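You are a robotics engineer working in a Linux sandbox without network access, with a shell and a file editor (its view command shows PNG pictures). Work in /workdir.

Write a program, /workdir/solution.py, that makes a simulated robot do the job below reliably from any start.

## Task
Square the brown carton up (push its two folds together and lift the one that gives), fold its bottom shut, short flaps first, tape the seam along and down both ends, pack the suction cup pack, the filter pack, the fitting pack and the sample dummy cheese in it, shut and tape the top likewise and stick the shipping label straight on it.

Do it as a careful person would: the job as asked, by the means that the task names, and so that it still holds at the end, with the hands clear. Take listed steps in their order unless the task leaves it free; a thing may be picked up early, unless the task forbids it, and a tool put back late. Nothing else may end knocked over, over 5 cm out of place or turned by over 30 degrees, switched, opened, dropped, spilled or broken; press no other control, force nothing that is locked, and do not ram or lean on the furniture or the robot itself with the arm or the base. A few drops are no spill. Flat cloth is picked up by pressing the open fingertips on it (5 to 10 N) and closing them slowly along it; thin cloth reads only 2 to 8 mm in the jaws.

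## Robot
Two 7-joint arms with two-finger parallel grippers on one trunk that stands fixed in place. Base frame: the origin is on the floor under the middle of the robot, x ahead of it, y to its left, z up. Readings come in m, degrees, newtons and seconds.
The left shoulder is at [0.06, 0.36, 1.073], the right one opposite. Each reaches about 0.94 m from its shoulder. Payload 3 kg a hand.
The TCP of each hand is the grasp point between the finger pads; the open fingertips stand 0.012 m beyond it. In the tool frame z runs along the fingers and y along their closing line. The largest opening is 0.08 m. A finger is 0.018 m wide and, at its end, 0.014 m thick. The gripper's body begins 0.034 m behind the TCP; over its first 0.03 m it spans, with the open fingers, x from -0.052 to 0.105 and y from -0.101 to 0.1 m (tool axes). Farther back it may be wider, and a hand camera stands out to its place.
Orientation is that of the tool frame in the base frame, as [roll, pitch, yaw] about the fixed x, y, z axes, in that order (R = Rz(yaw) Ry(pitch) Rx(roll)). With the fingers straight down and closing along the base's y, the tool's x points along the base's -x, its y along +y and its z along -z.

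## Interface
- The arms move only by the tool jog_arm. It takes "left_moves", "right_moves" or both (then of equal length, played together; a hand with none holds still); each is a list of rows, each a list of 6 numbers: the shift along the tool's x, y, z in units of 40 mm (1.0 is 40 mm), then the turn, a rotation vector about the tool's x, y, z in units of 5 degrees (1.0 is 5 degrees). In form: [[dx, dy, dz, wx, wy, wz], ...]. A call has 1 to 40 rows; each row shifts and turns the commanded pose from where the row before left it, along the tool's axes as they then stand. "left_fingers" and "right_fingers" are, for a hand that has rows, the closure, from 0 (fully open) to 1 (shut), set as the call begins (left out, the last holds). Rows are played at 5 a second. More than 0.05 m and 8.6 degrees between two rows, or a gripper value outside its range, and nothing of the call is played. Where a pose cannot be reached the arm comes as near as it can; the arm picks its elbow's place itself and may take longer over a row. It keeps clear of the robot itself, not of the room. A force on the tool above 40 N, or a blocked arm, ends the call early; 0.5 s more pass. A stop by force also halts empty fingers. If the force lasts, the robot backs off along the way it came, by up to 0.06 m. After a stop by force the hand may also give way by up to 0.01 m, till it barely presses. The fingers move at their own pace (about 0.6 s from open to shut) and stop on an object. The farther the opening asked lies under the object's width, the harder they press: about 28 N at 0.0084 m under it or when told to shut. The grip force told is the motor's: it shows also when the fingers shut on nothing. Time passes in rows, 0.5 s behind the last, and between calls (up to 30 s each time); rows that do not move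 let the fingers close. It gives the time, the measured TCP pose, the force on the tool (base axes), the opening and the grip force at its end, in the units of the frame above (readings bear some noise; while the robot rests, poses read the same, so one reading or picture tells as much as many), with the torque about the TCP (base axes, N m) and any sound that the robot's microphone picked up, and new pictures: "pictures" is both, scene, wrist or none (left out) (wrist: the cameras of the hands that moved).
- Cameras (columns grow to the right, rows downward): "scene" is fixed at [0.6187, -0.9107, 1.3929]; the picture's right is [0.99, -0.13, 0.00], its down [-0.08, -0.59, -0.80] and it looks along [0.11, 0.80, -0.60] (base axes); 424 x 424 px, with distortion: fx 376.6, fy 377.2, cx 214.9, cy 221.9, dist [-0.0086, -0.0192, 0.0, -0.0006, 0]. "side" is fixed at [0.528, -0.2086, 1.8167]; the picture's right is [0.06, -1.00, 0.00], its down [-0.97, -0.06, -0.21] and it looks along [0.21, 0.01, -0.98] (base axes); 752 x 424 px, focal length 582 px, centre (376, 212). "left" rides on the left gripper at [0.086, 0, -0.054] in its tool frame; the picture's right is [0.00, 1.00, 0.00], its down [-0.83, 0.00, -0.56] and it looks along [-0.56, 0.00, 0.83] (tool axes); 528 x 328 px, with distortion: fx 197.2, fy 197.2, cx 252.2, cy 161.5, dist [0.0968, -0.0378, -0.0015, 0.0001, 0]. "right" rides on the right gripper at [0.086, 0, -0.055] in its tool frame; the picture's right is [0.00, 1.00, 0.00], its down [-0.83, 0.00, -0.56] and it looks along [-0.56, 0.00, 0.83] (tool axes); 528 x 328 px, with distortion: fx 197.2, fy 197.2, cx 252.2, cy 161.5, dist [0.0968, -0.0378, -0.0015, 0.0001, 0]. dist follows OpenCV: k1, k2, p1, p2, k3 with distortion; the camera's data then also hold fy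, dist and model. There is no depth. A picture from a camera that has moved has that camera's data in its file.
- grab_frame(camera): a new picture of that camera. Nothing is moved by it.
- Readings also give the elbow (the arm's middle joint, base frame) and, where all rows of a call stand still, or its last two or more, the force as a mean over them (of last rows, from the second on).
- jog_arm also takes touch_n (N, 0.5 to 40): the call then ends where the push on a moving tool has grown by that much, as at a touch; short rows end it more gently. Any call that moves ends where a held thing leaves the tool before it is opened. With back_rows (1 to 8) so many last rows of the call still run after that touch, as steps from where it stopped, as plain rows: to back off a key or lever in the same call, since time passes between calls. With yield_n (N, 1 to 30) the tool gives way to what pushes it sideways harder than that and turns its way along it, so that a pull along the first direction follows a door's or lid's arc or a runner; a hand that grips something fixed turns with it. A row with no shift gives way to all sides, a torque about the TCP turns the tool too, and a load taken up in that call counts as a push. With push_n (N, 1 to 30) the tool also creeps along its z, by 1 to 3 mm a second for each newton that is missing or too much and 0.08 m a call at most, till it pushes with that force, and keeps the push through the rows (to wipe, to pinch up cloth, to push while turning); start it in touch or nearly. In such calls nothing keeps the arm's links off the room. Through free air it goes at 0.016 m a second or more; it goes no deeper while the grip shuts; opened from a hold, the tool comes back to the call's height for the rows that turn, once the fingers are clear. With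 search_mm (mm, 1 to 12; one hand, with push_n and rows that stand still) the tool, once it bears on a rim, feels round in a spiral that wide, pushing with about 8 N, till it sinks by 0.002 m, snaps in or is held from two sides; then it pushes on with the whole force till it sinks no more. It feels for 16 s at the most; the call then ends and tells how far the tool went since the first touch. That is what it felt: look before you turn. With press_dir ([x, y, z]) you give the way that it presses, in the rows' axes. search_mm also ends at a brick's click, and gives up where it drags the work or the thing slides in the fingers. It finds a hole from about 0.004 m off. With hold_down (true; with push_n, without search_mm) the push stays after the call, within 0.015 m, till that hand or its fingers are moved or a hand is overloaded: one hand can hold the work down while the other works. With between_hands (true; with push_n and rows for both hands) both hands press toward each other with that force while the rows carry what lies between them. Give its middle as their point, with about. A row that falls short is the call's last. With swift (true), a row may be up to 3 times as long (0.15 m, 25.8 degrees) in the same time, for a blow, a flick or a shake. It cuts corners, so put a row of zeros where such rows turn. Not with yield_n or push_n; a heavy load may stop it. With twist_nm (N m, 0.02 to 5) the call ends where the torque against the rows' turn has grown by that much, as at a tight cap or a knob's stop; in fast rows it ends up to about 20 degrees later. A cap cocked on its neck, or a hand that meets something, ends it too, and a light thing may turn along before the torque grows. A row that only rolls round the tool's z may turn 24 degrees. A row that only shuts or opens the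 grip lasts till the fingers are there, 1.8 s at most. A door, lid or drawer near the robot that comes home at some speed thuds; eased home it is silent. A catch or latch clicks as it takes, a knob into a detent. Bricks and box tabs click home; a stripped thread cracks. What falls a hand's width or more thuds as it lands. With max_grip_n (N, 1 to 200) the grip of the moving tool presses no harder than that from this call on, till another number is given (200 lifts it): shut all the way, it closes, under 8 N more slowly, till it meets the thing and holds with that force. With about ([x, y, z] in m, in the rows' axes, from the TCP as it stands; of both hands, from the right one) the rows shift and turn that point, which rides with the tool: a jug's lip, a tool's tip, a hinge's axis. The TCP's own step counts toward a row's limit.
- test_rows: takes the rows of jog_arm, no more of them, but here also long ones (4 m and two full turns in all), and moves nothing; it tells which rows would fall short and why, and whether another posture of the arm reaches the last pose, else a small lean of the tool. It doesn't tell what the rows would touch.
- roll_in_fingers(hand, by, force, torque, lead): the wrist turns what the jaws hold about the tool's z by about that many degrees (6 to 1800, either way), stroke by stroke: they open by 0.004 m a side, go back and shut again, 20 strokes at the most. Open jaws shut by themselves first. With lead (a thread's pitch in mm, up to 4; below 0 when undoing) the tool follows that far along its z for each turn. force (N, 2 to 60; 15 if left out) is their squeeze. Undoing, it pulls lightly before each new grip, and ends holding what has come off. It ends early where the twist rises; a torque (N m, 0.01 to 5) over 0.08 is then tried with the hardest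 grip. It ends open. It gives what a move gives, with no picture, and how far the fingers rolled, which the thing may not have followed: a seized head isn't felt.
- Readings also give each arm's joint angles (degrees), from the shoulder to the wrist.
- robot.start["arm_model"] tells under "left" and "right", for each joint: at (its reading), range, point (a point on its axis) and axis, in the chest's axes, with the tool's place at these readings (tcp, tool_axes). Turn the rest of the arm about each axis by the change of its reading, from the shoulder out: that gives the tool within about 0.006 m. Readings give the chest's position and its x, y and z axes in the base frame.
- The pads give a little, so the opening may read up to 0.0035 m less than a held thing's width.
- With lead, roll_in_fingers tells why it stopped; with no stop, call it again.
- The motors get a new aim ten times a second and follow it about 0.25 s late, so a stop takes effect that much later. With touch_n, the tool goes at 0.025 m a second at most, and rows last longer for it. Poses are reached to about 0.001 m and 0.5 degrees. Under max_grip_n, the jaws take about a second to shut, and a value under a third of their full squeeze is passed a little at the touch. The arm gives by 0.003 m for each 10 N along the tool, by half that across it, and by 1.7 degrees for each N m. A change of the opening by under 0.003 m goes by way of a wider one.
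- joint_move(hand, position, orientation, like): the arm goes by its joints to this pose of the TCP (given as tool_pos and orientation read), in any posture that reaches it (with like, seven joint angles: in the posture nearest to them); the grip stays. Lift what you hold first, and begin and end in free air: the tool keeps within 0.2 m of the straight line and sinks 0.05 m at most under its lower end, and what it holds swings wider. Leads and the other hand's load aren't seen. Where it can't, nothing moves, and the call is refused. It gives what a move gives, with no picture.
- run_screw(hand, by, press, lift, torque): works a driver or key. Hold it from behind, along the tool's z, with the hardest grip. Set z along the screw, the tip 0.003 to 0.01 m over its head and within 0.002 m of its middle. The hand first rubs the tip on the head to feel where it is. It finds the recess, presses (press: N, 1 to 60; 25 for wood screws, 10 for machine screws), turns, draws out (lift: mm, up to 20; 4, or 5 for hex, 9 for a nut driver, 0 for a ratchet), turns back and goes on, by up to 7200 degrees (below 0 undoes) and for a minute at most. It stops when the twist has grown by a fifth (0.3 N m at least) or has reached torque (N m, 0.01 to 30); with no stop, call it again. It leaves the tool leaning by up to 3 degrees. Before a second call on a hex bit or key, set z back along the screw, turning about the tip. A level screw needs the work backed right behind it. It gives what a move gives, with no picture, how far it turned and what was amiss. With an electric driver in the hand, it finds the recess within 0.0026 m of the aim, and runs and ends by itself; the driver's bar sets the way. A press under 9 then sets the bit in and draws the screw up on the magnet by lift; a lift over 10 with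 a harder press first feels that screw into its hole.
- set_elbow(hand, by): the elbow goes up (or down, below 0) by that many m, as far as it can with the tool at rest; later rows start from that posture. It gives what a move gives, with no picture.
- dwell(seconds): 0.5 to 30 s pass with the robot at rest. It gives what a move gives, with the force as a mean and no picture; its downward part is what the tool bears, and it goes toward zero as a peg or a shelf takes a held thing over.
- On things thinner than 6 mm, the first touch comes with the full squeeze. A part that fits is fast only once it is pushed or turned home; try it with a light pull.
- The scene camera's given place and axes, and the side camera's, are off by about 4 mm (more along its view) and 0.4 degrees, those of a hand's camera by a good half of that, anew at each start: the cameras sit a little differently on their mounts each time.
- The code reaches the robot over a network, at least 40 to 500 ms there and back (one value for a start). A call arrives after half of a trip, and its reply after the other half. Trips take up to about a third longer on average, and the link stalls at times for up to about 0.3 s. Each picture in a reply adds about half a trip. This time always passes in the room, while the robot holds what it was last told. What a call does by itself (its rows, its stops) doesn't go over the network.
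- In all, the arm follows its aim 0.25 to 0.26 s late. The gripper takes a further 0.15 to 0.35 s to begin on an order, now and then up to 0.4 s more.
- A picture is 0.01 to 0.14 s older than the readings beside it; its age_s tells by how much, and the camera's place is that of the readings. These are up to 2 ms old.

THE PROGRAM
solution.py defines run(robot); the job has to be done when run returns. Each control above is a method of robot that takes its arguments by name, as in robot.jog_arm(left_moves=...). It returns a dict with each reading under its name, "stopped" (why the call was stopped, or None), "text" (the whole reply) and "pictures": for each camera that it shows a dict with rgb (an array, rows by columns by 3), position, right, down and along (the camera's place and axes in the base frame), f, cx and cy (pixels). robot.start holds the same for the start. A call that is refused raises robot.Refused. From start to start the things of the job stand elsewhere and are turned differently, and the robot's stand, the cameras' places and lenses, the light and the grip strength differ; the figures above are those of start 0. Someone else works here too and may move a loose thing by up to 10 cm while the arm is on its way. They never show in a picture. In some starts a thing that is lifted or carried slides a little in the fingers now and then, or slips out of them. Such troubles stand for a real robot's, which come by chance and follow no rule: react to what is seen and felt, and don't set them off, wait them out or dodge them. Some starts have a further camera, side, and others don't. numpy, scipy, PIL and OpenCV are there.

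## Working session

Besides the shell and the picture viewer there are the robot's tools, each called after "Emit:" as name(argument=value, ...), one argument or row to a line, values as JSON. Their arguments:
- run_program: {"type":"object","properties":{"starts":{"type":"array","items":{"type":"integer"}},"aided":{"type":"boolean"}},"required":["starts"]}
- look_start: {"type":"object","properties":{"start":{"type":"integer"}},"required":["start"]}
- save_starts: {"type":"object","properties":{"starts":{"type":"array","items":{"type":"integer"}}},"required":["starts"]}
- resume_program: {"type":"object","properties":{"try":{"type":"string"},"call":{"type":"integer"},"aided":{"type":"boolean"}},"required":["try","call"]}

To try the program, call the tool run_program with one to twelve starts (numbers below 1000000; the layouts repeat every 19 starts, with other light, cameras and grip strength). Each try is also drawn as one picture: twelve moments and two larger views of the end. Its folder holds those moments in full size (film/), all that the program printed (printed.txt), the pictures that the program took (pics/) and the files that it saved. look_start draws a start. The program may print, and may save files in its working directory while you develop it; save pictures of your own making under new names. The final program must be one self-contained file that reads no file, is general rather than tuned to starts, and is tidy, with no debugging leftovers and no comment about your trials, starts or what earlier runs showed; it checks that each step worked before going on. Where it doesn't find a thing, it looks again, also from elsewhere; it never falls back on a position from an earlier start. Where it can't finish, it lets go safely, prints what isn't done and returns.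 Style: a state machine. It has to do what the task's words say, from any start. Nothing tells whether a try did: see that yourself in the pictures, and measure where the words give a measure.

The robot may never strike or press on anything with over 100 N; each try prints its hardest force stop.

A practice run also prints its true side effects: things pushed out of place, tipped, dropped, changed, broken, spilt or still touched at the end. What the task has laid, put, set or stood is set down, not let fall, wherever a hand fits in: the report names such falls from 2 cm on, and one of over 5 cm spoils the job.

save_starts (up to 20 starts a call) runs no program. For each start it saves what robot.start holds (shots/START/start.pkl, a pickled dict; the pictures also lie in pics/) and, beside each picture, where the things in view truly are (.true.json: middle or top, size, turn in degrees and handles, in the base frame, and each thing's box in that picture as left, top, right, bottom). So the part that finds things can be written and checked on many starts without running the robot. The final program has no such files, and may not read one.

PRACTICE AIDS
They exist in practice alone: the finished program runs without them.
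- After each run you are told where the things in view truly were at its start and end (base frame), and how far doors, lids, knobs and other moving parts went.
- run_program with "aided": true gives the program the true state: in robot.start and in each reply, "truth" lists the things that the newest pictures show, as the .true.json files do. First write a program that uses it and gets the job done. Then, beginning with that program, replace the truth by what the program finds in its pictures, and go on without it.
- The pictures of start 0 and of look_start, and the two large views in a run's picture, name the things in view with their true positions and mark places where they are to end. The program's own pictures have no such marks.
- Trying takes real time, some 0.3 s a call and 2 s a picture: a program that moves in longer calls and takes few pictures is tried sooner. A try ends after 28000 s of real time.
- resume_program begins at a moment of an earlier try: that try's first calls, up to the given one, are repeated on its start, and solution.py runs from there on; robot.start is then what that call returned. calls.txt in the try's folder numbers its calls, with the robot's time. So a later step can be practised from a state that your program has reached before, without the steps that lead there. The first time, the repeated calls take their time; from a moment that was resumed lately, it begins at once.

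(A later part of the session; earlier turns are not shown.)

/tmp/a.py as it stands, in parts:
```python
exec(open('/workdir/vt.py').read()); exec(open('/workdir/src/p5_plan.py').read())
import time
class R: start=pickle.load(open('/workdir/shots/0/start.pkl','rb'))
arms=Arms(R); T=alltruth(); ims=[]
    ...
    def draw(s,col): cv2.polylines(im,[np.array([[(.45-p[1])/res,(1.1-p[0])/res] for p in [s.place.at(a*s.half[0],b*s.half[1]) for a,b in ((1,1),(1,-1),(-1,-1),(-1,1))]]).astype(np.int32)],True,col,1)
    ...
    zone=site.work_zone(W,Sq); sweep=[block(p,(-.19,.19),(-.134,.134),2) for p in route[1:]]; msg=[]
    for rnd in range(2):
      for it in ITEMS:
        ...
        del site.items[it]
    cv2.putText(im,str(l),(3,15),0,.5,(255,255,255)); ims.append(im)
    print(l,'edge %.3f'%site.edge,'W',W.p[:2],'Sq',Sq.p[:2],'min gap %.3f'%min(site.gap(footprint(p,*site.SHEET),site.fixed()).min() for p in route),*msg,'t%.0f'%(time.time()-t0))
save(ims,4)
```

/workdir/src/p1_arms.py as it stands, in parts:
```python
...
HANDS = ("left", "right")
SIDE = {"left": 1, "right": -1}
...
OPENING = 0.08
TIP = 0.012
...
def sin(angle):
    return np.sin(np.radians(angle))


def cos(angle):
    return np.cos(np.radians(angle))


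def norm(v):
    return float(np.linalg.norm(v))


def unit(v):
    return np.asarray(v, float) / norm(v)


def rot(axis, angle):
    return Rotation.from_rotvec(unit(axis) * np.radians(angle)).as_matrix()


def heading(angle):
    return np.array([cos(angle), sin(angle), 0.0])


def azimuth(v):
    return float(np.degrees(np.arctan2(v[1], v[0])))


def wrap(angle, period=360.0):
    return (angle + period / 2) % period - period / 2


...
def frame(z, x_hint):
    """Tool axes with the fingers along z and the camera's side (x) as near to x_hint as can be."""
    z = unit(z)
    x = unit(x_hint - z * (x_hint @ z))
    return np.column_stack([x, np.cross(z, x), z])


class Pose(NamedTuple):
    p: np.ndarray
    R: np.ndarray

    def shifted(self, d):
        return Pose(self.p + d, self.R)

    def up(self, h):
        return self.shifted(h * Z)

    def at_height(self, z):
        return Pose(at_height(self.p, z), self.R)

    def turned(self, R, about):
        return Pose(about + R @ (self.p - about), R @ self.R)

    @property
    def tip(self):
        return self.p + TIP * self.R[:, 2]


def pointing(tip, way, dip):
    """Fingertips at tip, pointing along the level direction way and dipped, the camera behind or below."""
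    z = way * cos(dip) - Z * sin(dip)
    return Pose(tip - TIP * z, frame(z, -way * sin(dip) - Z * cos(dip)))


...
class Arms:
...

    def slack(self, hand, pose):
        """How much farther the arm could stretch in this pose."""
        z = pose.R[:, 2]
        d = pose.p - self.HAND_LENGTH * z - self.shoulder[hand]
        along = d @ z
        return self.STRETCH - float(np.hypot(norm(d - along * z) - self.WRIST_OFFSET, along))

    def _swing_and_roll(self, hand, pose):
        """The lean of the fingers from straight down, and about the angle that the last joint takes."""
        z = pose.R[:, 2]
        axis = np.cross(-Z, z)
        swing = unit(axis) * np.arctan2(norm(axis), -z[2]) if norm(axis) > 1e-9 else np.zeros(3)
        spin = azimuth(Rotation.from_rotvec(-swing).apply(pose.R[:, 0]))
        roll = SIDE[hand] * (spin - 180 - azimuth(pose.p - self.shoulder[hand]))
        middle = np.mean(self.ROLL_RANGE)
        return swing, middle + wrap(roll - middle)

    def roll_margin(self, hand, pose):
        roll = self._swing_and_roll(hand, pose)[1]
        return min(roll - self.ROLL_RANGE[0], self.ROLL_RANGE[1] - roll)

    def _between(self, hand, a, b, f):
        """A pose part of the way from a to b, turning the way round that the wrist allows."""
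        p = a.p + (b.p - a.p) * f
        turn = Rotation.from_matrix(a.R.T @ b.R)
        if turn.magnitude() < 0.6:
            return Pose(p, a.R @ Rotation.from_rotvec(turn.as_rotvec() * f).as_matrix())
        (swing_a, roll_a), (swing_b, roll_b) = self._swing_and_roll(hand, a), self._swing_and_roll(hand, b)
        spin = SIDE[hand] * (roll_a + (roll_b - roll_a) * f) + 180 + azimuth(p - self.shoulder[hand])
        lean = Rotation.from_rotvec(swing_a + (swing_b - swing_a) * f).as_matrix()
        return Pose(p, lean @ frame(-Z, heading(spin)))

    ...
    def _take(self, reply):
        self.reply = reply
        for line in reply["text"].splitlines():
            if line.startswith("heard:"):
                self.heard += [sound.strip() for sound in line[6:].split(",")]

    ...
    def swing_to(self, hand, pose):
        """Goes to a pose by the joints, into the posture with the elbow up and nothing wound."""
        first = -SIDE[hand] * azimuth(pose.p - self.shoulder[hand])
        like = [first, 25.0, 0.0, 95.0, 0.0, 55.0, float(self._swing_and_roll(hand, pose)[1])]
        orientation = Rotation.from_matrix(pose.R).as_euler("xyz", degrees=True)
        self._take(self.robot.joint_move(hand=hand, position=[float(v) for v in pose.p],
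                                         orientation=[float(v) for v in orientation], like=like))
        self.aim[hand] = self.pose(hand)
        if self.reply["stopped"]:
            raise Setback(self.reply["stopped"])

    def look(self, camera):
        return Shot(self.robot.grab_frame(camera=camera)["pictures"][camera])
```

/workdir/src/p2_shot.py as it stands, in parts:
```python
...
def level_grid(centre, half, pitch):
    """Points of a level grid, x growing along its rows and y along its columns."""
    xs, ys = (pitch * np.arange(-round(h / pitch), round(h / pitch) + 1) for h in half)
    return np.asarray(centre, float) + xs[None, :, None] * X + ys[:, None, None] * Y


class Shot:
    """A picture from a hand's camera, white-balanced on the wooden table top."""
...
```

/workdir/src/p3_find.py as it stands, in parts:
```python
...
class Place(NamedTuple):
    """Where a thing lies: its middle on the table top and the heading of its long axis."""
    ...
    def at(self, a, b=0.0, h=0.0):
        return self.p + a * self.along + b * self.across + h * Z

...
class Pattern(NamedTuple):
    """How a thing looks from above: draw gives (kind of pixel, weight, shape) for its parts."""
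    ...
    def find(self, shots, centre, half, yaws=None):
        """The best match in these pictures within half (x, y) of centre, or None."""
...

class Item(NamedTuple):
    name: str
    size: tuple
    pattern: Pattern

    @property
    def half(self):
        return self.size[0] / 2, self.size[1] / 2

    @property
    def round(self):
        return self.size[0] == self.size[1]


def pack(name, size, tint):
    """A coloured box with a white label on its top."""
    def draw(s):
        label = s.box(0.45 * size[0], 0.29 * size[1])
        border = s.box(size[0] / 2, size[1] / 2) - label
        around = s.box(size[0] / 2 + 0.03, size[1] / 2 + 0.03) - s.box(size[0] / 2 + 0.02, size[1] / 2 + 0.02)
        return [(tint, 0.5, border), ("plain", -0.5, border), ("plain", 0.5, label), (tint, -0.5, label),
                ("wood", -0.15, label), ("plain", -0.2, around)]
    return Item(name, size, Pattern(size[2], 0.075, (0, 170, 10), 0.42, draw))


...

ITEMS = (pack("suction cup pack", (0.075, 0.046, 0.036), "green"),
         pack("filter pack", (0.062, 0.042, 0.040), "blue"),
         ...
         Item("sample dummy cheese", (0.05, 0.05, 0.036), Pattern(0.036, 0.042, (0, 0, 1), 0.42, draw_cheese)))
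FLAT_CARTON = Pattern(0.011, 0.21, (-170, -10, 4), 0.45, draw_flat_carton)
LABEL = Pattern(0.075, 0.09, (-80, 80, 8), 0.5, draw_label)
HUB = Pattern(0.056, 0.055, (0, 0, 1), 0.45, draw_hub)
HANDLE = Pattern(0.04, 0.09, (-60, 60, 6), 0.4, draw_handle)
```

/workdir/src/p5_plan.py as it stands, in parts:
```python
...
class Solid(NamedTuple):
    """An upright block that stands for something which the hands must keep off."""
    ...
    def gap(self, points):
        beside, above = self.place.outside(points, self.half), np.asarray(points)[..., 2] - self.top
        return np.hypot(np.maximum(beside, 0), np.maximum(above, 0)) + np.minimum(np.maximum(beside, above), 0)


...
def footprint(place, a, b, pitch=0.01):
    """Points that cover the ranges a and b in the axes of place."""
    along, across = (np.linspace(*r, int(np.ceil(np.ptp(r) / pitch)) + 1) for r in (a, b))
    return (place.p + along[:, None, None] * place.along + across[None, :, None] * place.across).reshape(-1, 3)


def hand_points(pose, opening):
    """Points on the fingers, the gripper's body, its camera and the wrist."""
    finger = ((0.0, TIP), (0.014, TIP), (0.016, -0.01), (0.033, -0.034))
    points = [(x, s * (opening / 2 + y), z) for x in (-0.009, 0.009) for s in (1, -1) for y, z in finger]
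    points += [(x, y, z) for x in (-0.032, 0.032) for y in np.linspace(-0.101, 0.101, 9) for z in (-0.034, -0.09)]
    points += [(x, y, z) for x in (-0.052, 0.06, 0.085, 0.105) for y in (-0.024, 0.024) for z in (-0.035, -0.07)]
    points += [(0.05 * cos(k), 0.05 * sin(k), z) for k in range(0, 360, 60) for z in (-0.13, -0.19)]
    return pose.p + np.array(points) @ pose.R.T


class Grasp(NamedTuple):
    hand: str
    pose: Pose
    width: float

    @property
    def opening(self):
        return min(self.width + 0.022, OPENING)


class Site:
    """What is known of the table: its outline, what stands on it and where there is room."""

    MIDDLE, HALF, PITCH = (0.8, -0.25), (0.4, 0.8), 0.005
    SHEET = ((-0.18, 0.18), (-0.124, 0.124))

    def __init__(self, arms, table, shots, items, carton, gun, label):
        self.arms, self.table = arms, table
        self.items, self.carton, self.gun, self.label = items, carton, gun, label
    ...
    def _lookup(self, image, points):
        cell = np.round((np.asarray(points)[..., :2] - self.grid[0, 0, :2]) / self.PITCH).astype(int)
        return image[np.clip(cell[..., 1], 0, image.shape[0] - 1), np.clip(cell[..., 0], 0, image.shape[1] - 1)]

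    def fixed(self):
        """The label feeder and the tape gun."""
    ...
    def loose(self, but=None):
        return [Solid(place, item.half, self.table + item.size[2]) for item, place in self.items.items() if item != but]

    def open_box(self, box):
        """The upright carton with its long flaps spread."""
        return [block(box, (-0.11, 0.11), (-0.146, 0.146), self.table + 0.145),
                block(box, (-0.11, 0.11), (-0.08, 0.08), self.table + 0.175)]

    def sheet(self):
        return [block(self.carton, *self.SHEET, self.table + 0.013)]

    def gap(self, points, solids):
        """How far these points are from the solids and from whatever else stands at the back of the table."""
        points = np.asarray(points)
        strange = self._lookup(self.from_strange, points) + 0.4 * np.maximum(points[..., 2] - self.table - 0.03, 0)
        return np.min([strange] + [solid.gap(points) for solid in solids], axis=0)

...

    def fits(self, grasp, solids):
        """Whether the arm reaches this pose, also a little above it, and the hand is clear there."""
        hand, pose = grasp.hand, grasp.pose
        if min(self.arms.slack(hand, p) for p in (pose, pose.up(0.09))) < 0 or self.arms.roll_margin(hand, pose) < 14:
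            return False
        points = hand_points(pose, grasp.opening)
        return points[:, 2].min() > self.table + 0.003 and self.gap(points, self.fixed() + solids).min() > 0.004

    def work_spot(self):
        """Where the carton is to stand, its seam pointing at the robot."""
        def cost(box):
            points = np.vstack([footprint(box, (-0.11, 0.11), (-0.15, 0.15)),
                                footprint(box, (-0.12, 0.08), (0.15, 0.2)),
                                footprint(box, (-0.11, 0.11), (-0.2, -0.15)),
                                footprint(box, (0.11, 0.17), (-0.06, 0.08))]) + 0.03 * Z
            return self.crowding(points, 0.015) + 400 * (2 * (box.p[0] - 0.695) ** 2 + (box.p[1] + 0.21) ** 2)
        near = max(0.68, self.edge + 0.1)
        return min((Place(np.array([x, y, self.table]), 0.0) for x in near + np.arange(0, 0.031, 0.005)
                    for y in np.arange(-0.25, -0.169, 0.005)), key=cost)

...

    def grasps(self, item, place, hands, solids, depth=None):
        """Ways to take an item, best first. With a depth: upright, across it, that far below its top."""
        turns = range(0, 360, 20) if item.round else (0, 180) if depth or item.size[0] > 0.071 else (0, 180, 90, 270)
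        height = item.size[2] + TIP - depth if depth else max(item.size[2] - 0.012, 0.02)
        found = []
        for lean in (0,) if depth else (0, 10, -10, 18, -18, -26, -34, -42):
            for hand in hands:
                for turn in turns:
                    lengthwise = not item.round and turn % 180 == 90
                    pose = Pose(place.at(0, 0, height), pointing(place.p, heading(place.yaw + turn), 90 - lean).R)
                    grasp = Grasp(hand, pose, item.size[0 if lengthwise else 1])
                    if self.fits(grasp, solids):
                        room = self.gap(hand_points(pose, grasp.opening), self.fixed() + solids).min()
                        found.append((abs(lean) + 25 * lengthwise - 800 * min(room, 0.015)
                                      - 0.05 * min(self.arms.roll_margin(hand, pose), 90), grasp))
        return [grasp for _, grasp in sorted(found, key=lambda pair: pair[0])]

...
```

```bash
cd /workdir; for r in 019 020 023 024 029; do echo == $r; grep -v '^ *[lr] ' runs/${r}_start2/log.txt | cut -c1-170 | head -32; done
```

```text
== 019
in [-0.4  0.6  0.1] [-0.4  0.  -0.2]    truth [0.692, -0.092, 0.864] 179.0 90 bb=0 bt=0 bw=90 fb=1 ft=1 lb=67 lw=90 rb=67 rt=0 rw=90
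spread [ 0.1 -0.5  5.3] [-1.   0.5  4.7]    truth [0.69, -0.095, 0.864] 179.0 90 bb=-108 bt=1 bw=91 fb=-108 ft=0 lb=67 lt=-1 lw=89 rb=67 rw=89
free [ 0.5 -0.1 -0.6] [-0.3 -0.8 -0.6]    truth [0.691, -0.095, 0.864] 179.0 90 bb=-56 bt=1 bw=91 fb=-56 ft=0 lb=67 lt=-1 lw=89 rb=67 rw=89
hold [0.7 0.6 0.7] [ 0.  -0.1  3.5]    truth [0.691, -0.095, 0.864] 179.0 90 bb=-56 bt=1 bw=91 fb=-56 lb=95 lt=-1 lw=89 rb=94 rt=0 rw=89
l0 [-0.2  1.7 -0.3] [-0.7 -2.6  2.7]    truth [0.69, -0.095, 0.869] 179.0 92 bb=-56 bt=-1 bw=91 fb=-4 lb=96 lt=-1 lw=89 rb=95 rt=0 rw=89
l60 [0.9 3.6 3.6] [ 0.7 -1.3  2.8]    truth [0.69, -0.097, 0.864] 179.0 90 bb=-56 bt=3 bw=91 fb=55 ft=0 lb=95 lt=-1 lw=89 rb=94 rt=0 rw=89
l90 [0.4 2.7 5.2] [-0.6 -2.6  3. ]    truth [0.69, -0.096, 0.864] 179.0 90 bb=-56 bt=3 bw=91 fb=85 ft=1 lb=95 lt=-1 lw=89 rb=94 rt=0 rw=89
r0 [0.6 0.6 3.8] [ 0.2 -1.7 -1.2]    truth [0.69, -0.096, 0.864] 180.0 89 bb=-2 bt=1 bw=91 fb=87 ft=-1 lb=90 lt=-1 lw=89 rb=90 rt=0 rw=89
r90 [0.  0.1 4.5] [-1.2 -1.   6.3]    truth [0.69, -0.091, 0.864] -180.0 90 bb=86 bt=-1 bw=91 fb=86 ft=4 lb=90 lt=-1 lw=89 rb=90 rt=0 rw=89
== 020
[ 0.691 -0.168  0.912] [1. 0. 0.]
str [-0.5  0.1  2.7] [ 0.3 -0.2  4.7]    truth [0.695, -0.091, 0.864] 180.0 90 bb=87 bt=-1 bw=92 fb=80 lb=89 lw=88 rb=90 rt=0 rw=88
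hold [-2.8  0.2 16.5] [ 0.2 -0.2 -0.1]    truth [0.695, -0.091, 0.864] 180.0 90 bb=90 bt=0 bw=92 fb=90 lb=90 lw=88 rb=90 rt=0 rw=88
[ 0.6038 -0.1678  0.9282]
== 023
{'name': 'blue tape gun', 'centre': [0.852, -0.166, 1.012], 'size': [0.307, 0.125, 0.058], 'yaw': 5.0, 'tilt': 91, 'foot_top_z': [0.849, 1.175], 'handles': [[0.816, -0.16
STOP stopped in row 10 (right hand): the force on the tool changed by as much as was asked; the
[touch] [0.8012, -0.1685, 1.0643] F[0.8, -0.3, -4.1] T[-0.02, -0.11, -0.01] w0.0219 Fl[-2.0, -0.9, 16.5]
[-0.0025 -0.0005 -0.0002]
   >> heard: rip
[push] [0.8, -0.1683, 1.0651] F[4.0, -0.6, -4.2] T[-0.14, -0.75, -0.07] w0.022 Fl[-1.9, 1.3, 16.7]
[push] [0.7988, -0.1679, 1.0652] F[4.6, -0.4, -4.2] T[-0.16, -0.82, -0.11] w0.022 Fl[-2.3, 0.3, 15.7]
[push] [0.7966, -0.1684, 1.0653] F[6.2, 0.3, -4.1] T[-0.06, -0.82, -0.03] w0.0225 Fl[-2.7, 1.2, 16.6]
{'name': 'blue tape gun', 'centre': [0.827, -0.167, 1.014], 'size': [0.307, 0.125, 0.058], 'yaw': 3.0, 'tilt': 91, 'foot_top_z': [0.849, 1.178], 'handles': [[0.788, -0.16
   >> heard: rip
[up] [0.7963, -0.1683, 1.0755] F[6.1, -0.6, -4.8] T[-0.02, -0.81, -0.11] w0.0225 Fl[-2.9, 0.0, 16.1]
[up] [0.7964, -0.1687, 1.0848] F[4.3, -0.5, -3.6] T[-0.07, -0.74, -0.08] w0.0225 Fl[-2.4, 0.9, 16.4]
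[up] [0.7972, -0.1682, 1.0947] F[3.9, 0.1, -4.0] T[-0.06, -0.68, -0.07] w0.0225 Fl[-2.0, -0.1, 17.4]
   >> heard: rip
[up] [0.7966, -0.1677, 1.1053] F[4.1, -0.1, -4.1] T[-0.09, -0.71, -0.08] w0.0222 Fl[-3.3, 0.3, 17.9]
[up] [0.7964, -0.1675, 1.1164] F[2.9, -0.1, -1.6] T[-0.02, -0.39, -0.03] w0.0221 Fl[-1.9, 1.0, 16.2]
[edge] [0.7961, -0.1676, 1.1213] F[1.3, 0.4, -2.3] T[0.0, -0.2, -0.01] w0.022 Fl[-2.1, 0.1, 16.4]
[edge] [0.793, -0.1671, 1.1263] F[0.6, 0.6, -2.1] T[0.0, -0.01, -0.02] w0.0219 Fl[-1.3, 0.0, 15.8]
[edge] [0.7891, -0.1672, 1.1271] F[-0.1, -0.4, -2.1] T[0.0, 0.13, 0.02] w0.0219 Fl[-1.5, -0.1, 18.3]
   >> heard: rip
[top] [0.7795, -0.1681, 1.1272] F[0.2, 1.2, 2.2] T[0.01, 0.0, 0.0] w0.0219 Fl[-0.6, -0.6, 16.1]
   >> heard: rip
[top] [0.7701, -0.1682, 1.127] F[0.1, -0.1, 4.4] T[-0.09, -0.09, 0.03] w0.0219 Fl[-0.4, 0.1, 16.7]
   >> heard: rip
[top] [0.7504, -0.168, 1.1273] F[0.1, 0.2, 3.5] T[-0.06, -0.11, 0.01] w0.0219 Fl[-0.7, -0.3, 16.0]
   >> heard: rip
[top] [0.7192, -0.1687, 1.1271] F[-0.7, 0.8, 0.3] T[-0.09, 0.07, -0.03] w0.0219 Fl[-2.1, 0.0, 17.1]
 [-2.1  0.  17.1] [-0.7  0.8  0.3]    truth [0.695, -0.091, 0.864] 180.0 90 bb=90 bt=0 bw=92 fb=90 lb=90 rb=90 rt=0 rw=88
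{'name': 'blue tape gun', 'centre': [0.747, -0.167, 1.074], 'size': [0.307, 0.125, 0.058], 'yaw': 4.0, 'tilt': 91, 'foot_top_z': [0.911, 1.237], 'handles': [[0.712, -0.16
['blue tape gun']
== 024
lifted [-0.1  0.6 -0.3] [0.4 0.6 0.3]    truth [0.695, -0.091, 0.864] 180.0 90 bb=90 bt=0 bw=92 fb=90 lb=90 rb=90 rt=0 rw=88
[held] t=348.2 l:[0.6929, -0.101, 0.9286] F[-1.7, 1.5, 13.5] w0.0561 r:[0.7199, -0.169, 1.1273] F[0.3, -0.1, -1.4] w0.0219
 [-1.7  1.5 13.5] [ 0.3 -0.1 -1.4]    truth [0.696, -0.098, 0.864] 179.0 90 bb=90 bw=92 fb=90 ft=-3 lb=90 lw=88 rb=90 rw=88
   >> heard: rip, rip
[top] [0.6476, -0.1678, 1.1224] F[0.7, 0.0, 1.6] T[-0.04, -0.19, -0.02] w0.0219 Fl[-1.6, 0.7, 13.2]
   >> heard: rip, rip
[top] [0.5752, -0.1678, 1.1116] F[-0.2, 0.0, 2.6] T[-0.1, -0.42, 0.02] w0.0219 Fl[-1.3, 1.9, 12.9]
   >> heard: rip
[top] [0.505, -0.1681, 1.0971] F[0.6, -0.5, 1.1] T[-0.05, -0.26, 0.0] w0.0219 Fl[-0.7, 2.2, 14.1]
   >> heard: rip
[top] [0.4716, -0.1679, 1.088] F[-0.1, 0.2, 0.9] T[-0.08, -0.25, -0.02] w0.0219 Fl[-1.8, 1.4, 14.2]
[edge] [0.4544, -0.1675, 1.0814] F[-0.2, 0.6, -4.3] T[-0.02, 0.3, -0.01] w0.0219 Fl[-1.0, 1.1, 12.9]
[edge] [0.4494, -0.1675, 1.0796] F[0.3, -0.5, -4.9] T[-0.02, 0.32, -0.01] w0.0219 Fl[-0.8, 1.7, 13.7]
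[edge] [0.4459, -0.1673, 1.077] F[0.2, -0.6, -4.5] T[-0.04, 0.32, 0.02] w0.0219 Fl[-1.1, 1.2, 13.2]
[edge] [0.444, -0.1674, 1.0718] F[0.6, 0.1, -4.6] T[-0.02, 0.34, -0.03] w0.0219 Fl[0.1, 1.5, 13.0]
   >> heard: rip
[down] [0.4443, -0.1669, 1.0635] F[-3.9, 0.0, 1.7] T[-0.09, 0.15, -0.03] w0.0219 Fl[-1.3, 1.0, 14.1]
[down] [0.4415, -0.1674, 1.0595] F[-14.5, 2.6, 17.0] T[-0.22, -0.44, -0.03] w0.022 Fl[2.5, -0.8, 13.4]
   >> stops so far: 1, the hardest at 42 N
STOP stopped in row 5 (right hand): the force on the tool passed its limit at 42 N (the reading
[down] [0.441, -0.168, 1.044] F[0.0, -0.1, -2.4] T[0.03, 0.31, 0.01] w0.0222 Fl[0.5, 1.4, 3.5]
   >> stops so far: 1, the hardest at 42 N
[down] [0.4448, -0.1684, 1.0086] F[0.6, 0.8, -4.2] T[-0.01, 0.32, -0.02] w0.0222 Fl[-1.1, -0.3, 2.9]
{'name': 'blue tape gun', 'centre': [0.498, -0.168, 0.983], 'size': [0.307, 0.125, 0.058], 'yaw': 0.0, 'tilt': 90, 'foot_top_z': [0.834, 1.133], 'handles': [[0.418, -0.16
   >> stops so far: 1, the hardest at 42 N
[cut42] [0.4628, -0.1693, 1.0196] F[0.1, 0.8, -3.5] T[0.0, 0.35, 0.0] w0.0222 Fl[-1.6, 0.0, 4.0]
   >> stops so far: 1, the hardest at 42 N
[cut36] [0.4802, -0.1692, 1.0306] F[-0.6, 0.5, -3.5] T[-0.01, 0.26, 0.0] w0.022 Fl[-0.9, 0.4, 2.6]
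   >> stops so far: 1, the hardest at 42 N
[cut30] [0.4985, -0.1684, 1.0386] F[0.4, -0.3, -3.8] T[-0.01, 0.24, -0.02] w0.022 Fl[-1.6, -0.2, 3.2]
   >> stops so far: 1, the hardest at 42 N
[cut24] [0.5154, -0.1679, 1.0467] F[-3.5, 1.0, -1.6] T[0.01, 0.38, -0.02] w0.022 Fl[1.6, -0.7, 2.3]
== 029
[pre] t=459.4 l:[0.693, -0.0606, 0.8726] F[0.5, 1.6, -0.3] w0.0797 r:[0.693, -0.2892, 0.8722] F[0.3, -0.5, 0.1] w0.0799
STOP stopped in row 7 (left hand): the force on the tool changed by as much as was asked; the c
[touch] t=461.7 l:[0.6932, -0.081, 0.8726] F[-0.1, 0.3, 1.2] w0.0797 r:[0.694, -0.2686, 0.8734] F[-1.2, -1.1, 0.1] w0.08
0.0788223781953934
[squeeze] t=462.9 l:[0.6944, -0.0807, 0.8727] F[-1.3, 3.1, 0.7] w0.0797 r:[0.6951, -0.2679, 0.873] F[-1.0, -3.8, 1.4] w0.0799
    truth [0.698, -0.097, 0.864] 180.0 90 bb=90 bt=0 bw=92 fb=90 ft=0 lb=90 lw=88 rb=90 rt=0 rw=88
[lift] t=466.5 l:[0.6938, -0.0826, 0.9646] F[1.1, 5.9, 0.1] w0.0797 r:[0.6939, -0.2641, 0.9654] F[0.8, -5.0, -0.1] w0.08
    truth [0.698, -0.096, 0.966] 180.0 90 bb=90 bt=0 bw=92 fb=90 ft=0 lb=90 lw=88 rb=90 rt=0 rw=88
[90] t=471.2 l:[0.6936, -0.0831, 0.9647] F[0.5, 4.3, -0.4] w0.0797 r:[0.695, -0.2646, 0.9646] F[0.2, -5.1, -1.1] w0.08
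    truth [0.694, -0.097, 0.961] 9.0 90 bb=90 bt=0 bw=92 fb=90 ft=0 lb=90 lw=88 rb=90 rt=0 rw=88
[] t=471.2 stop=None
[180] t=476.1 l:[0.6931, -0.0831, 0.9631] F[0.6, 4.9, -0.1] w0.0797 r:[0.6943, -0.2649, 0.9639] F[-0.2, -5.7, -1.9] w0.08
    truth [0.689, -0.097, 0.962] 0.0 89 bb=90 bt=0 bw=92 fb=90 ft=0 lb=90 lw=88 rb=90 rt=0 rw=88
[] t=476.1 stop=None
[low] t=479.6 l:[0.6934, -0.0802, 0.8121] F[-0.9, 4.0, 1.1] w0.0797 r:[0.6939, -0.2674, 0.8124] F[-0.3, -4.1, -0.2] w0.08
    truth [0.69, -0.097, 0.796] 0.0 90 bb=90 bt=6 bw=92 fb=90 ft=7 lb=90 lt=-1 lw=88 rb=90 rt=0 rw=88
STOP stopped in row 3 (left hand): the force on the tool changed by as much as was asked; the c
[down] t=481.4 l:[0.6935, -0.08, 0.8071] F[-0.5, 3.1, -0.9] w0.0797 r:[0.6935, -0.2674, 0.8073] F[-0.2, -3.9, -0.3] w0.08
    truth [0.689, -0.097, 0.792] 0.0 90 bb=90 bt=5 bw=92 fb=90 ft=6 lb=90 lt=-1 lw=88 rb=90 rt=0 rw=88
    truth [0.688, -0.097, 0.79] 0.0 90 bb=90 bt=1 bw=92 fb=90 ft=1 lt=-1 lw=88 rb=90 rt=0 rw=88
```

```bash
cd /workdir; python3 - <<'E'
import re
s=open('src/p1_arms.py').read()
s=s.replace('''def azimuth(v):
    return float(np.degrees(np.arctan2(v[1], v[0])))''','''def azimuth(v):
    return np.degrees(np.arctan2(v[..., 1], v[..., 0]))''')
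s=s.replace('''class Pose(NamedTuple):
    p: np.ndarray''','''class Pose(NamedTuple):
    """A TCP's place and its tool axes (as columns), or a stack of them."""
    p: np.ndarray''')
s=s.replace('''def pointing(tip''','''def stack(poses):
    return Pose(np.array([pose.p for pose in poses]), np.array([pose.R for pose in poses]))


def pointing(tip''')
a=s.index('    def slack('); b=s.index('    def _between(')
s=s[:a]+'''    def slack(self, hand, pose):
        """How much farther the arm could stretch in this pose."""
        z = pose.R[..., 2]
        d = pose.p - self.HAND_LENGTH * z - self.shoulder[hand]
        along = np.sum(d * z, axis=-1)
        return self.STRETCH - np.hypot(np.sqrt(np.sum(d * d, axis=-1) - along ** 2) - self.WRIST_OFFSET, along)

    def within_reach(self, hand, pose):
        """The pose, drawn in toward the shoulder if the arm would fall short of it."""
        while self.slack(hand, pose) < 0.006:
            pose = pose.shifted(0.003 * unit(self.shoulder[hand] + 0.2 * pose.R[:, 2] - pose.p))
        return pose

    def _roll(self, hand, pose):
        """About the angle that the arm's last joint takes."""
        x, z = pose.R[..., 0], pose.R[..., 2]
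        spin = azimuth(x + z * x[..., 2:] / (1 - z[..., 2:]))
        middle = np.mean(self.ROLL_RANGE)
        return middle + wrap(SIDE[hand] * (spin - 180 - azimuth(pose.p - self.shoulder[hand])) - middle)

    def roll_margin(self, hand, pose):
        roll = self._roll(hand, pose)
        return np.minimum(roll - self.ROLL_RANGE[0], self.ROLL_RANGE[1] - roll)

    @staticmethod
    def _lean(pose):
        """The rotation vector that takes fingers from straight down to this pose's direction."""
        axis = np.cross(-Z, pose.R[:, 2])
        return unit(axis) * np.arctan2(norm(axis), -pose.R[2, 2]) if norm(axis) > 1e-9 else np.zeros(3)

'''+s[b:]
s=s.replace('''        (swing_a, roll_a), (swing_b, roll_b) = self._swing_and_roll(hand, a), self._swing_and_roll(hand, b)
        spin = SIDE[hand] * (roll_a + (roll_b - roll_a) * f) + 180 + azimuth(p - self.shoulder[hand])
        lean = Rotation.from_rotvec(swing_a + (swing_b - swing_a) * f).as_matrix()
''','''        roll = (1 - f) * self._roll(hand, a) + f * self._roll(hand, b)
        spin = SIDE[hand] * roll + 180 + azimuth(p - self.shoulder[hand])
        lean = Rotation.from_rotvec((1 - f) * self._lean(a) + f * self._lean(b)).as_matrix()
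''')
s=s.replace('''        like = [first, 25.0, 0.0, 95.0, 0.0, 55.0, float(self._swing_and_roll(hand, pose)[1])]''','''        like = [float(first), 25.0, 0.0, 95.0, 0.0, 55.0, float(self._roll(hand, pose))]''')
s=s.replace('''    def look(self, camera):
        return Shot(self.robot.grab_frame(camera=camera)["pictures"][camera])
''','''    def wait(self, seconds):
        self._take(self.robot.dwell(seconds=seconds))
''')
open('src/p1_arms.py','w').write(s)

s=open('src/p3_find.py').read()
s=s.replace("FLAT_CARTON = Pattern(0.011, 0.21, (-170, -10, 4), 0.45,","FLAT_CARTON = Pattern(0.011, 0.21, (-170, -10, 4), 0.98,")
s+='''

def find_gun(shots, centre, half):
    """The tape gun: the middle of its handle and the heading from there to its head."""
    hub = HUB.find(shots, centre, half)
    handle = hub and HANDLE.find(shots, hub.p - 0.11 * X, (0.06, 0.11))
    if not handle or abs(norm(hub.p - handle.p) - 0.13) > 0.025:
        return None
    gun = Place(hub.p, azimuth(hub.p - handle.p) - 12)
    return Place(gun.at(-0.128, -0.027), gun.yaw, hub.score)
'''
open('src/p3_find.py','w').write(s)

s=open('src/p5_plan.py').read()
s=s.replace("    return pose.p + np.array(points) @ pose.R.T\n","    return pose.p[..., None, :] + np.array(points) @ np.swapaxes(pose.R, -1, -2)\n")
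a=s.index('class Grasp('); b=s.index('class Site')
s=s[:a]+'''class Grip(NamedTuple):
    """A way to hold an item: pinched at this width or, with no width, pressed on from above to be slid."""
    hand: str
    pose: Pose
    width: float

    @property
    def opening(self):
        return min(self.width + 0.022, OPENING) if self.width else 0.004

    def moved(self, old, new):
        """The same grip on the item when it lies at new instead of old."""
        return self._replace(pose=self.pose.turned(rot(Z, wrap(new.yaw - old.yaw, 180)), old.p).shifted(new.p - old.p))


'''+s[b:]
a=s.index('    def fits('); b=s.index('    def work_spot')
s=s[:a]+'''    def room(self, hand, poses, opening, solids):
        """The hand's clearance in each of these poses; below 0 also where the arm can't reach it from above."""
        reached = np.minimum(self.arms.slack(hand, poses), self.arms.slack(hand, poses.up(0.09))) > 0
        reached &= self.arms.roll_margin(hand, poses) > 14
        points = hand_points(Pose(poses.p[reached], poses.R[reached]), opening)
        gaps = np.minimum(self.gap(points, self.fixed() + solids), 4 * (points[..., 2] - self.table - 0.002))
        room = np.full(len(reached), -1.0)
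        room[reached] = gaps.min(axis=-1, initial=1.0) - 0.005
        return room

'''+s[b:]
a=s.index('    def grasps(')
s=s[:a]+'''    def _ranked(self, options, solids):
        """The grips that fit out of these (cost, grip), best first."""
        ranked = []
        for hand, opening in sorted({(grip.hand, grip.opening) for _, grip in options}):
            group = [(cost, grip) for cost, grip in options if (grip.hand, grip.opening) == (hand, opening)]
            poses = stack([grip.pose for _, grip in group])
            rooms, margins = self.room(hand, poses, opening, solids), self.arms.roll_margin(hand, poses)
            ranked += [(cost - 1500 * min(room, 0.012) - 0.05 * min(margin, 90), grip)
                       for (cost, grip), room, margin in zip(group, rooms, margins) if room > 0]
        return [grip for _, grip in sorted(ranked, key=lambda pair: pair[0])]

    def pinches(self, item, solids):
        """Ways for either hand to pinch an item where it lies."""
        place, options = self.items[item], []
        for turn in range(0, 360, 20) if item.round else (0, 180) if item.size[0] > 0.071 else (0, 180, 90, 270):
            lengthwise = not item.round and turn % 180 == 90
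            way = heading(place.yaw + turn)
            for lean in (0, 10, -10, 18, -18, -26, -34, -42):
                for depth in (0.02, 0.013):
                    for aside in (0,) if item.round or lengthwise else (0, 0.012, -0.012):
                        pose = pointing(place.at(0, 0, item.size[2] - depth) + aside * way, way, 90 - lean)
                        cost = abs(lean) + 25 * lengthwise + 600 * abs(aside) - 800 * depth
                        options += [(cost, Grip(hand, pose, item.size[0 if lengthwise else 1])) for hand in HANDS]
        return self._ranked(options, self.loose(item) + solids)

    def presses(self, item, solids):
        """Ways for either hand to set a corner of its fingertips on the middle of an item's top."""
        top, options = self.items[item].at(0, 0, item.size[2]), []
        for lean, toward in [(0, 0)] + [(lean, toward) for lean in (12, 22, 32) for toward in range(0, 360, 30)]:
            for spin in range(0, 360, 30):
                R = rot(heading(toward), lean) @ frame(-Z, heading(spin))
                corner = np.array([*(-np.clip(10 * R[2, :2], -1, 1) * (0.009, 0.016)), TIP])
                options += [(lean, Grip(hand, Pose(top - R @ corner, R), 0.0)) for hand in HANDS]
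        return self._ranked(options, self.loose(item) + solids)

    def _packing_poses(self, item, spots, yaws):
        """For each place of an item the upright poses that pinch it across, as packing needs them."""
        turns = np.arange(0, 360, 30) if item.round else np.array([0, 180])
        ways = np.radians(np.asarray(yaws, float)[:, None] + turns)
        ways = np.stack([np.cos(ways), np.sin(ways), 0 * ways], axis=-1)
        points = np.asarray(spots)[:, None] - item.aside * ways + (item.size[2] - item.depth + TIP) * Z
        R = np.stack([-ways, np.cross(Z, ways), 0 * ways - Z], axis=-1)
        return Pose(points.reshape(-1, 3), R.reshape(-1, 3, 3))

    def packing_grip(self, item, box):
        place = self.items[item]
        options = [(0, Grip("right", Pose(p, R), item.size[1]))
                   for p, R in zip(*self._packing_poses(item, [place.p], [place.yaw]))]
        return next(iter(self._ranked(options, self.loose(item) + self.open_box(box))), None)

    def _free_places(self, item, keep_off, turns):
        """Middles and turns with which the item would lie on the table, clear of all else; and its room there."""
        place = self.items[item]
        spots = level_grid((0.72, 0.12, self.table), (0.18, 0.24), 0.012).reshape(-1, 3)
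        spots = spots[self._lookup(self.inset, spots) > item.half[1]]
        found = []
        for turn in turns:
            rims = spots[:, None] + footprint(Place(0 * X, place.yaw + turn), *item.spans, 0.025)
            room = np.minimum(self.gap(rims, self.fixed() + self.loose(item)), self._lookup(self.inset, rims))
            free = np.minimum(room - 0.014, np.min([solid.gap(rims) for solid in keep_off], axis=0)).min(axis=1) > 0
            found.append((spots[free], np.full(free.sum(), turn), room.min(axis=1)[free]))
        return [np.concatenate(part) for part in zip(*found)]

    def carry(self, item, box, keep_off, solids, to_pack):
        """A pinch and a new place for an item: near, and if need be or can be ready for packing."""
        place, others = self.items[item], self.loose(item)
        spots, turns, rooms = self._free_places(item, keep_off, range(-75, 91, 15))
        if not len(spots):
            return None
        poses = self._packing_poses(item, spots, place.yaw + turns)
        opening = Grip("right", None, item.size[1]).opening
        ready = self.room("right", poses.shifted(0.01 * X), opening, others + self.open_box(box))
        ready = ready.reshape(len(spots), -1).max(axis=1)
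        costs = (np.linalg.norm(spots - place.p, axis=1) + np.abs(turns) / 3000 - 4 * np.minimum(rooms, 0.04)
                 + np.where(ready > 0, -10 * np.minimum(ready, 0.015), 0.4 + 2 * np.maximum(0.08 - spots[:, 1], 0)))
        order = [i for i in np.argsort(costs) if ready[i] > 0 or not to_pack]
        spins = Rotation.from_rotvec(np.radians(turns)[:, None] * Z).as_matrix()
        grips = self.pinches(item, solids)
        for part in (order[:300], order[300:2500]):
            for grip in [g for hand in HANDS for g in [g for g in grips if g.hand == hand][:24:4]] if part else []:
                ends = Pose(spots[part] + spins[part] @ (grip.pose.p - place.p), spins[part] @ grip.pose.R)
                fits = self.room(grip.hand, ends, grip.opening, others + solids) > 0
                if fits.any():
                    best = part[fits.argmax()]
                    return grip, Place(spots[best], place.yaw + turns[best])
        return None

    def slide(self, item, keep_off, solids):
        """A press and a new place for an item that no pinch can take away: nearer to the robot and roomier."""
        place, others = self.items[item], self.fixed() + self.loose(item) + keep_off
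        rim = footprint(place, *item.spans, 0.012)
        least = min(self.gap(rim, others).min() - 0.002, 0.008)
        options = []
        for step in [length * heading(k) for length in (0.05, 0.08, 0.11) for k in range(0, 360, 15)]:
            if all(self.gap(rim + f * step, others).min() > least for f in np.linspace(0.2, 1, 5)):
                room = min(self.gap(rim + step + 0.05 * Z, others).min(), self.gap(rim + step, others).min() + 0.03)
                if self._lookup(self.inset, rim + step).min() > 0.02:
                    options.append((norm(place.p + step - (0.68, 0.1, self.table)) - 2 * min(room, 0.08), step))
        grips = self.presses(item, solids)[:40]
        for _, step in sorted(options, key=lambda option: option[0]):
            for grip in grips:
                way = stack([grip.pose.shifted(f * step) for f in (0.33, 0.67, 1)])
                if self.room(grip.hand, way, grip.opening, self.loose(item) + solids).min() > 0:
                    return grip, Place(place.p + step, place.yaw)
        return None
'''
open('src/p5_plan.py','w').write(s)

s=open('src/p3_find.py').read()
s=s.replace('''class Item(NamedTuple):
    name: str
    size: tuple
    pattern: Pattern
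''','''class Item(NamedTuple):
    """A thing to pack: its look, and how far below its top and aside of its middle it is held for that."""
    name: str
    size: tuple
    pattern: Pattern
    depth: float
    aside: float
''')
s=s.replace('''    @property
    def round(self):''','''    @property
    def spans(self):
        return [(-half, half) for half in self.half]

    @property
    def round(self):''')
s=s.replace("def pack(name, size, tint):","def pack(name, size, tint, depth):").replace("0.42, draw))","0.42, draw), depth, 0.006)")
a=s.index('ITEMS = ('); b=s.index('FLAT_CARTON =')
s=s[:a]+'''CHEESE = Pattern(0.036, 0.042, (0, 0, 1), 0.42, draw_cheese)
ITEMS = (pack("suction cup pack", (0.075, 0.046, 0.036), "green", 0.01),
         pack("filter pack", (0.062, 0.042, 0.040), "blue", 0.011),
         pack("fitting pack", (0.070, 0.044, 0.028), "orange", 0.015),
         Item("sample dummy cheese", (0.05, 0.05, 0.036), CHEESE, 0.02, 0.0))
'''+s[b:]
open('src/p3_find.py','w').write(s)

s=open('/tmp/a.py').read()
a=s.index("    for rnd in range(2):"); b=s.index("    cv2.putText(im,str(l)")
s=s[:a]+'''    def tag(it,r): gr=r[0]; return '%s:%s%d%s'%(it.name[:3],gr.hand[0],np.degrees(np.arccos(-gr.pose.R[2,2])),'L'*(gr.width>.055)+'D'*(gr.width==0))
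    for rnd in range(8):
      todo=[it for it in ITEMS if min(s.gap(footprint(site.items[it],*it.spans)).min() for s in zone+sweep)<-.004 or not site.pinches(it,site.open_box(W))]
      if not todo: break
      for f in (lambda it:site.carry(it,W,zone+sweep+site.sheet(),site.sheet(),False),lambda it:site.slide(it,site.sheet(),site.sheet())):
        it,r=next(((it,r) for it in todo for r in [f(it)] if r),(None,None))
        if r: break
      if not r: msg.append('FAIL'+str([i.name for i in todo])); break
      site.items[it]=r[1]; msg.append(tag(it,r))
    for s in site.loose(): draw(s,(0,255,0))
    msg.append('|')
    for it in ITEMS:
        for k in range(3):
            if site.packing_grip(it,W): break
            r=site.carry(it,W,site.open_box(W),site.open_box(W),True) or site.slide(it,site.open_box(W),site.open_box(W))
            if not r: msg.append(it.name[:3]+':FAIL'); break
            site.items[it]=r[1]; draw(Solid(r[1],it.half,0),(255,0,255)); msg.append(tag(it,r))
        else: msg.append('LOOP')
        del site.items[it]
'''+s[b:]
s=s.replace("'t%.0f'%(time.time()-t0))","'t%.0f'%(time.time()-t0),flush=True)")
open('/tmp/a.py','w').write(s)
E
rm -f v/a.png; nohup python3 /tmp/a.py > /tmp/a.out 2>&1 &
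sleep 100; cat /tmp/a.out
```

```text
0 edge 0.520 W [ 0.695 -0.21 ] Sq [ 0.635 -0.2  ] min gap 0.022 fil:l0 | fit:l10L sam:l0 t8
1 edge 0.505 W [ 0.695 -0.21 ] Sq [ 0.655 -0.28 ] min gap 0.095 suc:l0 sam:l0 | fil:l0 fit:l0 sam:l0 sam:l0 sam:l0 LOOP t19
2 edge 0.510 W [ 0.695 -0.21 ] Sq [ 0.655 -0.23 ] min gap 0.098 | suc:l0 fit:l0 sam:l9 t8
3 edge 0.520 W [ 0.695 -0.21 ] Sq [ 0.655 -0.28 ] min gap 0.013 fil:l0 sam:r10 | suc:l0 fit:l0L t7
4 edge 0.570 W [ 0.695 -0.21 ] Sq [ 0.655 -0.28 ] min gap 0.062 suc:l12D | suc:l0 fit:l0 t6
5 edge 0.565 W [ 0.695 -0.215] Sq [ 0.655 -0.28 ] min gap 0.079 suc:l0 fil:r26 | fit:l0L t6
6 edge 0.520 W [ 0.68 -0.25] Sq [ 0.645 -0.28 ] min gap 0.011 suc:l0 fit:l21D | fit:l0L sam:l0 t11
7 edge 0.515 W [ 0.695 -0.21 ] Sq [ 0.635 -0.28 ] min gap 0.050 fil:l0 | sam:l0 t9
8 edge 0.505 W [ 0.695 -0.21 ] Sq [ 0.655 -0.26 ] min gap 0.041 sam:l33 | fil:l0 fit:l0 t7
9 edge 0.520 W [ 0.69 -0.19] Sq [ 0.635 -0.21 ] min gap 0.025 | fil:l0 fit:l0 t4
10 edge 0.545 W [ 0.69 -0.22] Sq [ 0.655 -0.28 ] min gap 0.069 fil:l0 | suc:l17 fit:l0 sam:l0 t8
```

```bash
cd /workdir; cat /tmp/a.out; ls -la v/a.png; wc -l src/*
```

```text
0 edge 0.520 W [ 0.695 -0.21 ] Sq [ 0.635 -0.2  ] min gap 0.022 fil:l0 | fit:l10L sam:l0 t8
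1 edge 0.505 W [ 0.695 -0.21 ] Sq [ 0.655 -0.28 ] min gap 0.095 suc:l0 sam:l0 | fil:l0 fit:l0 sam:l0 sam:l0 sam:l0 LOOP t19
2 edge 0.510 W [ 0.695 -0.21 ] Sq [ 0.655 -0.23 ] min gap 0.098 | suc:l0 fit:l0 sam:l9 t8
3 edge 0.520 W [ 0.695 -0.21 ] Sq [ 0.655 -0.28 ] min gap 0.013 fil:l0 sam:r10 | suc:l0 fit:l0L t7
4 edge 0.570 W [ 0.695 -0.21 ] Sq [ 0.655 -0.28 ] min gap 0.062 suc:l12D | suc:l0 fit:l0 t6
5 edge 0.565 W [ 0.695 -0.215] Sq [ 0.655 -0.28 ] min gap 0.079 suc:l0 fil:r26 | fit:l0L t6
6 edge 0.520 W [ 0.68 -0.25] Sq [ 0.645 -0.28 ] min gap 0.011 suc:l0 fit:l21D | fit:l0L sam:l0 t11
7 edge 0.515 W [ 0.695 -0.21 ] Sq [ 0.635 -0.28 ] min gap 0.050 fil:l0 | sam:l0 t9
8 edge 0.505 W [ 0.695 -0.21 ] Sq [ 0.655 -0.26 ] min gap 0.041 sam:l33 | fil:l0 fit:l0 t7
9 edge 0.520 W [ 0.69 -0.19] Sq [ 0.635 -0.21 ] min gap 0.025 | fil:l0 fit:l0 t4
10 edge 0.545 W [ 0.69 -0.22] Sq [ 0.655 -0.28 ] min gap 0.069 fil:l0 | suc:l17 fit:l0 sam:l0 t8
11 edge 0.525 W [ 0.695 -0.21 ] Sq [ 0.655 -0.28 ] min gap 0.071 fil:l0 suc:l12D suc:l0D fit:r31D fit:l33 | suc:l42 t14
12 edge 0.500 W [ 0.695 -0.225] Sq [ 0.655 -0.27 ] min gap 0.040 fil:l0 sam:l10 | suc:l0 t7
13 edge 0.510 W [ 0.695 -0.21 ] Sq [ 0.655 -0.26 ] min gap 0.059 suc:l0 | fit:l0 sam:l9 t8
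14 edge 0.510 W [ 0.695 -0.21 ] Sq [ 0.655 -0.28 ] min gap 0.058 fil:l0 fit:l26 | t6
15 edge 0.520 W [ 0.695 -0.21 ] Sq [ 0.655 -0.26 ] min gap 0.026 suc:l0 | sam:l0 t8
16 edge 0.510 W [ 0.695 -0.21 ] Sq [ 0.655 -0.28 ] min gap 0.098 fil:l17 fit:l0 | suc:l0 sam:l18 t10
17 edge 0.510 W [ 0.695 -0.21 ] Sq [ 0.655 -0.26 ] min gap 0.016 | fit:l0 sam:l0 t8
18 edge 0.518 W [ 0.695 -0.21 ] Sq [ 0.655 -0.27 ] min gap 0.090 fil:l0 sam:l10 | t5
(800, 1360, 3)
-rw-r--r-- 1 agent agent 133662 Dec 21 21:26 v/a.png
   44 src/dev0.py
  259 src/p1_arms.py
   89 src/p2_shot.py
  160 src/p3_find.py
  277 src/p5_plan.py
   23 src/t1.py
  852 total
```

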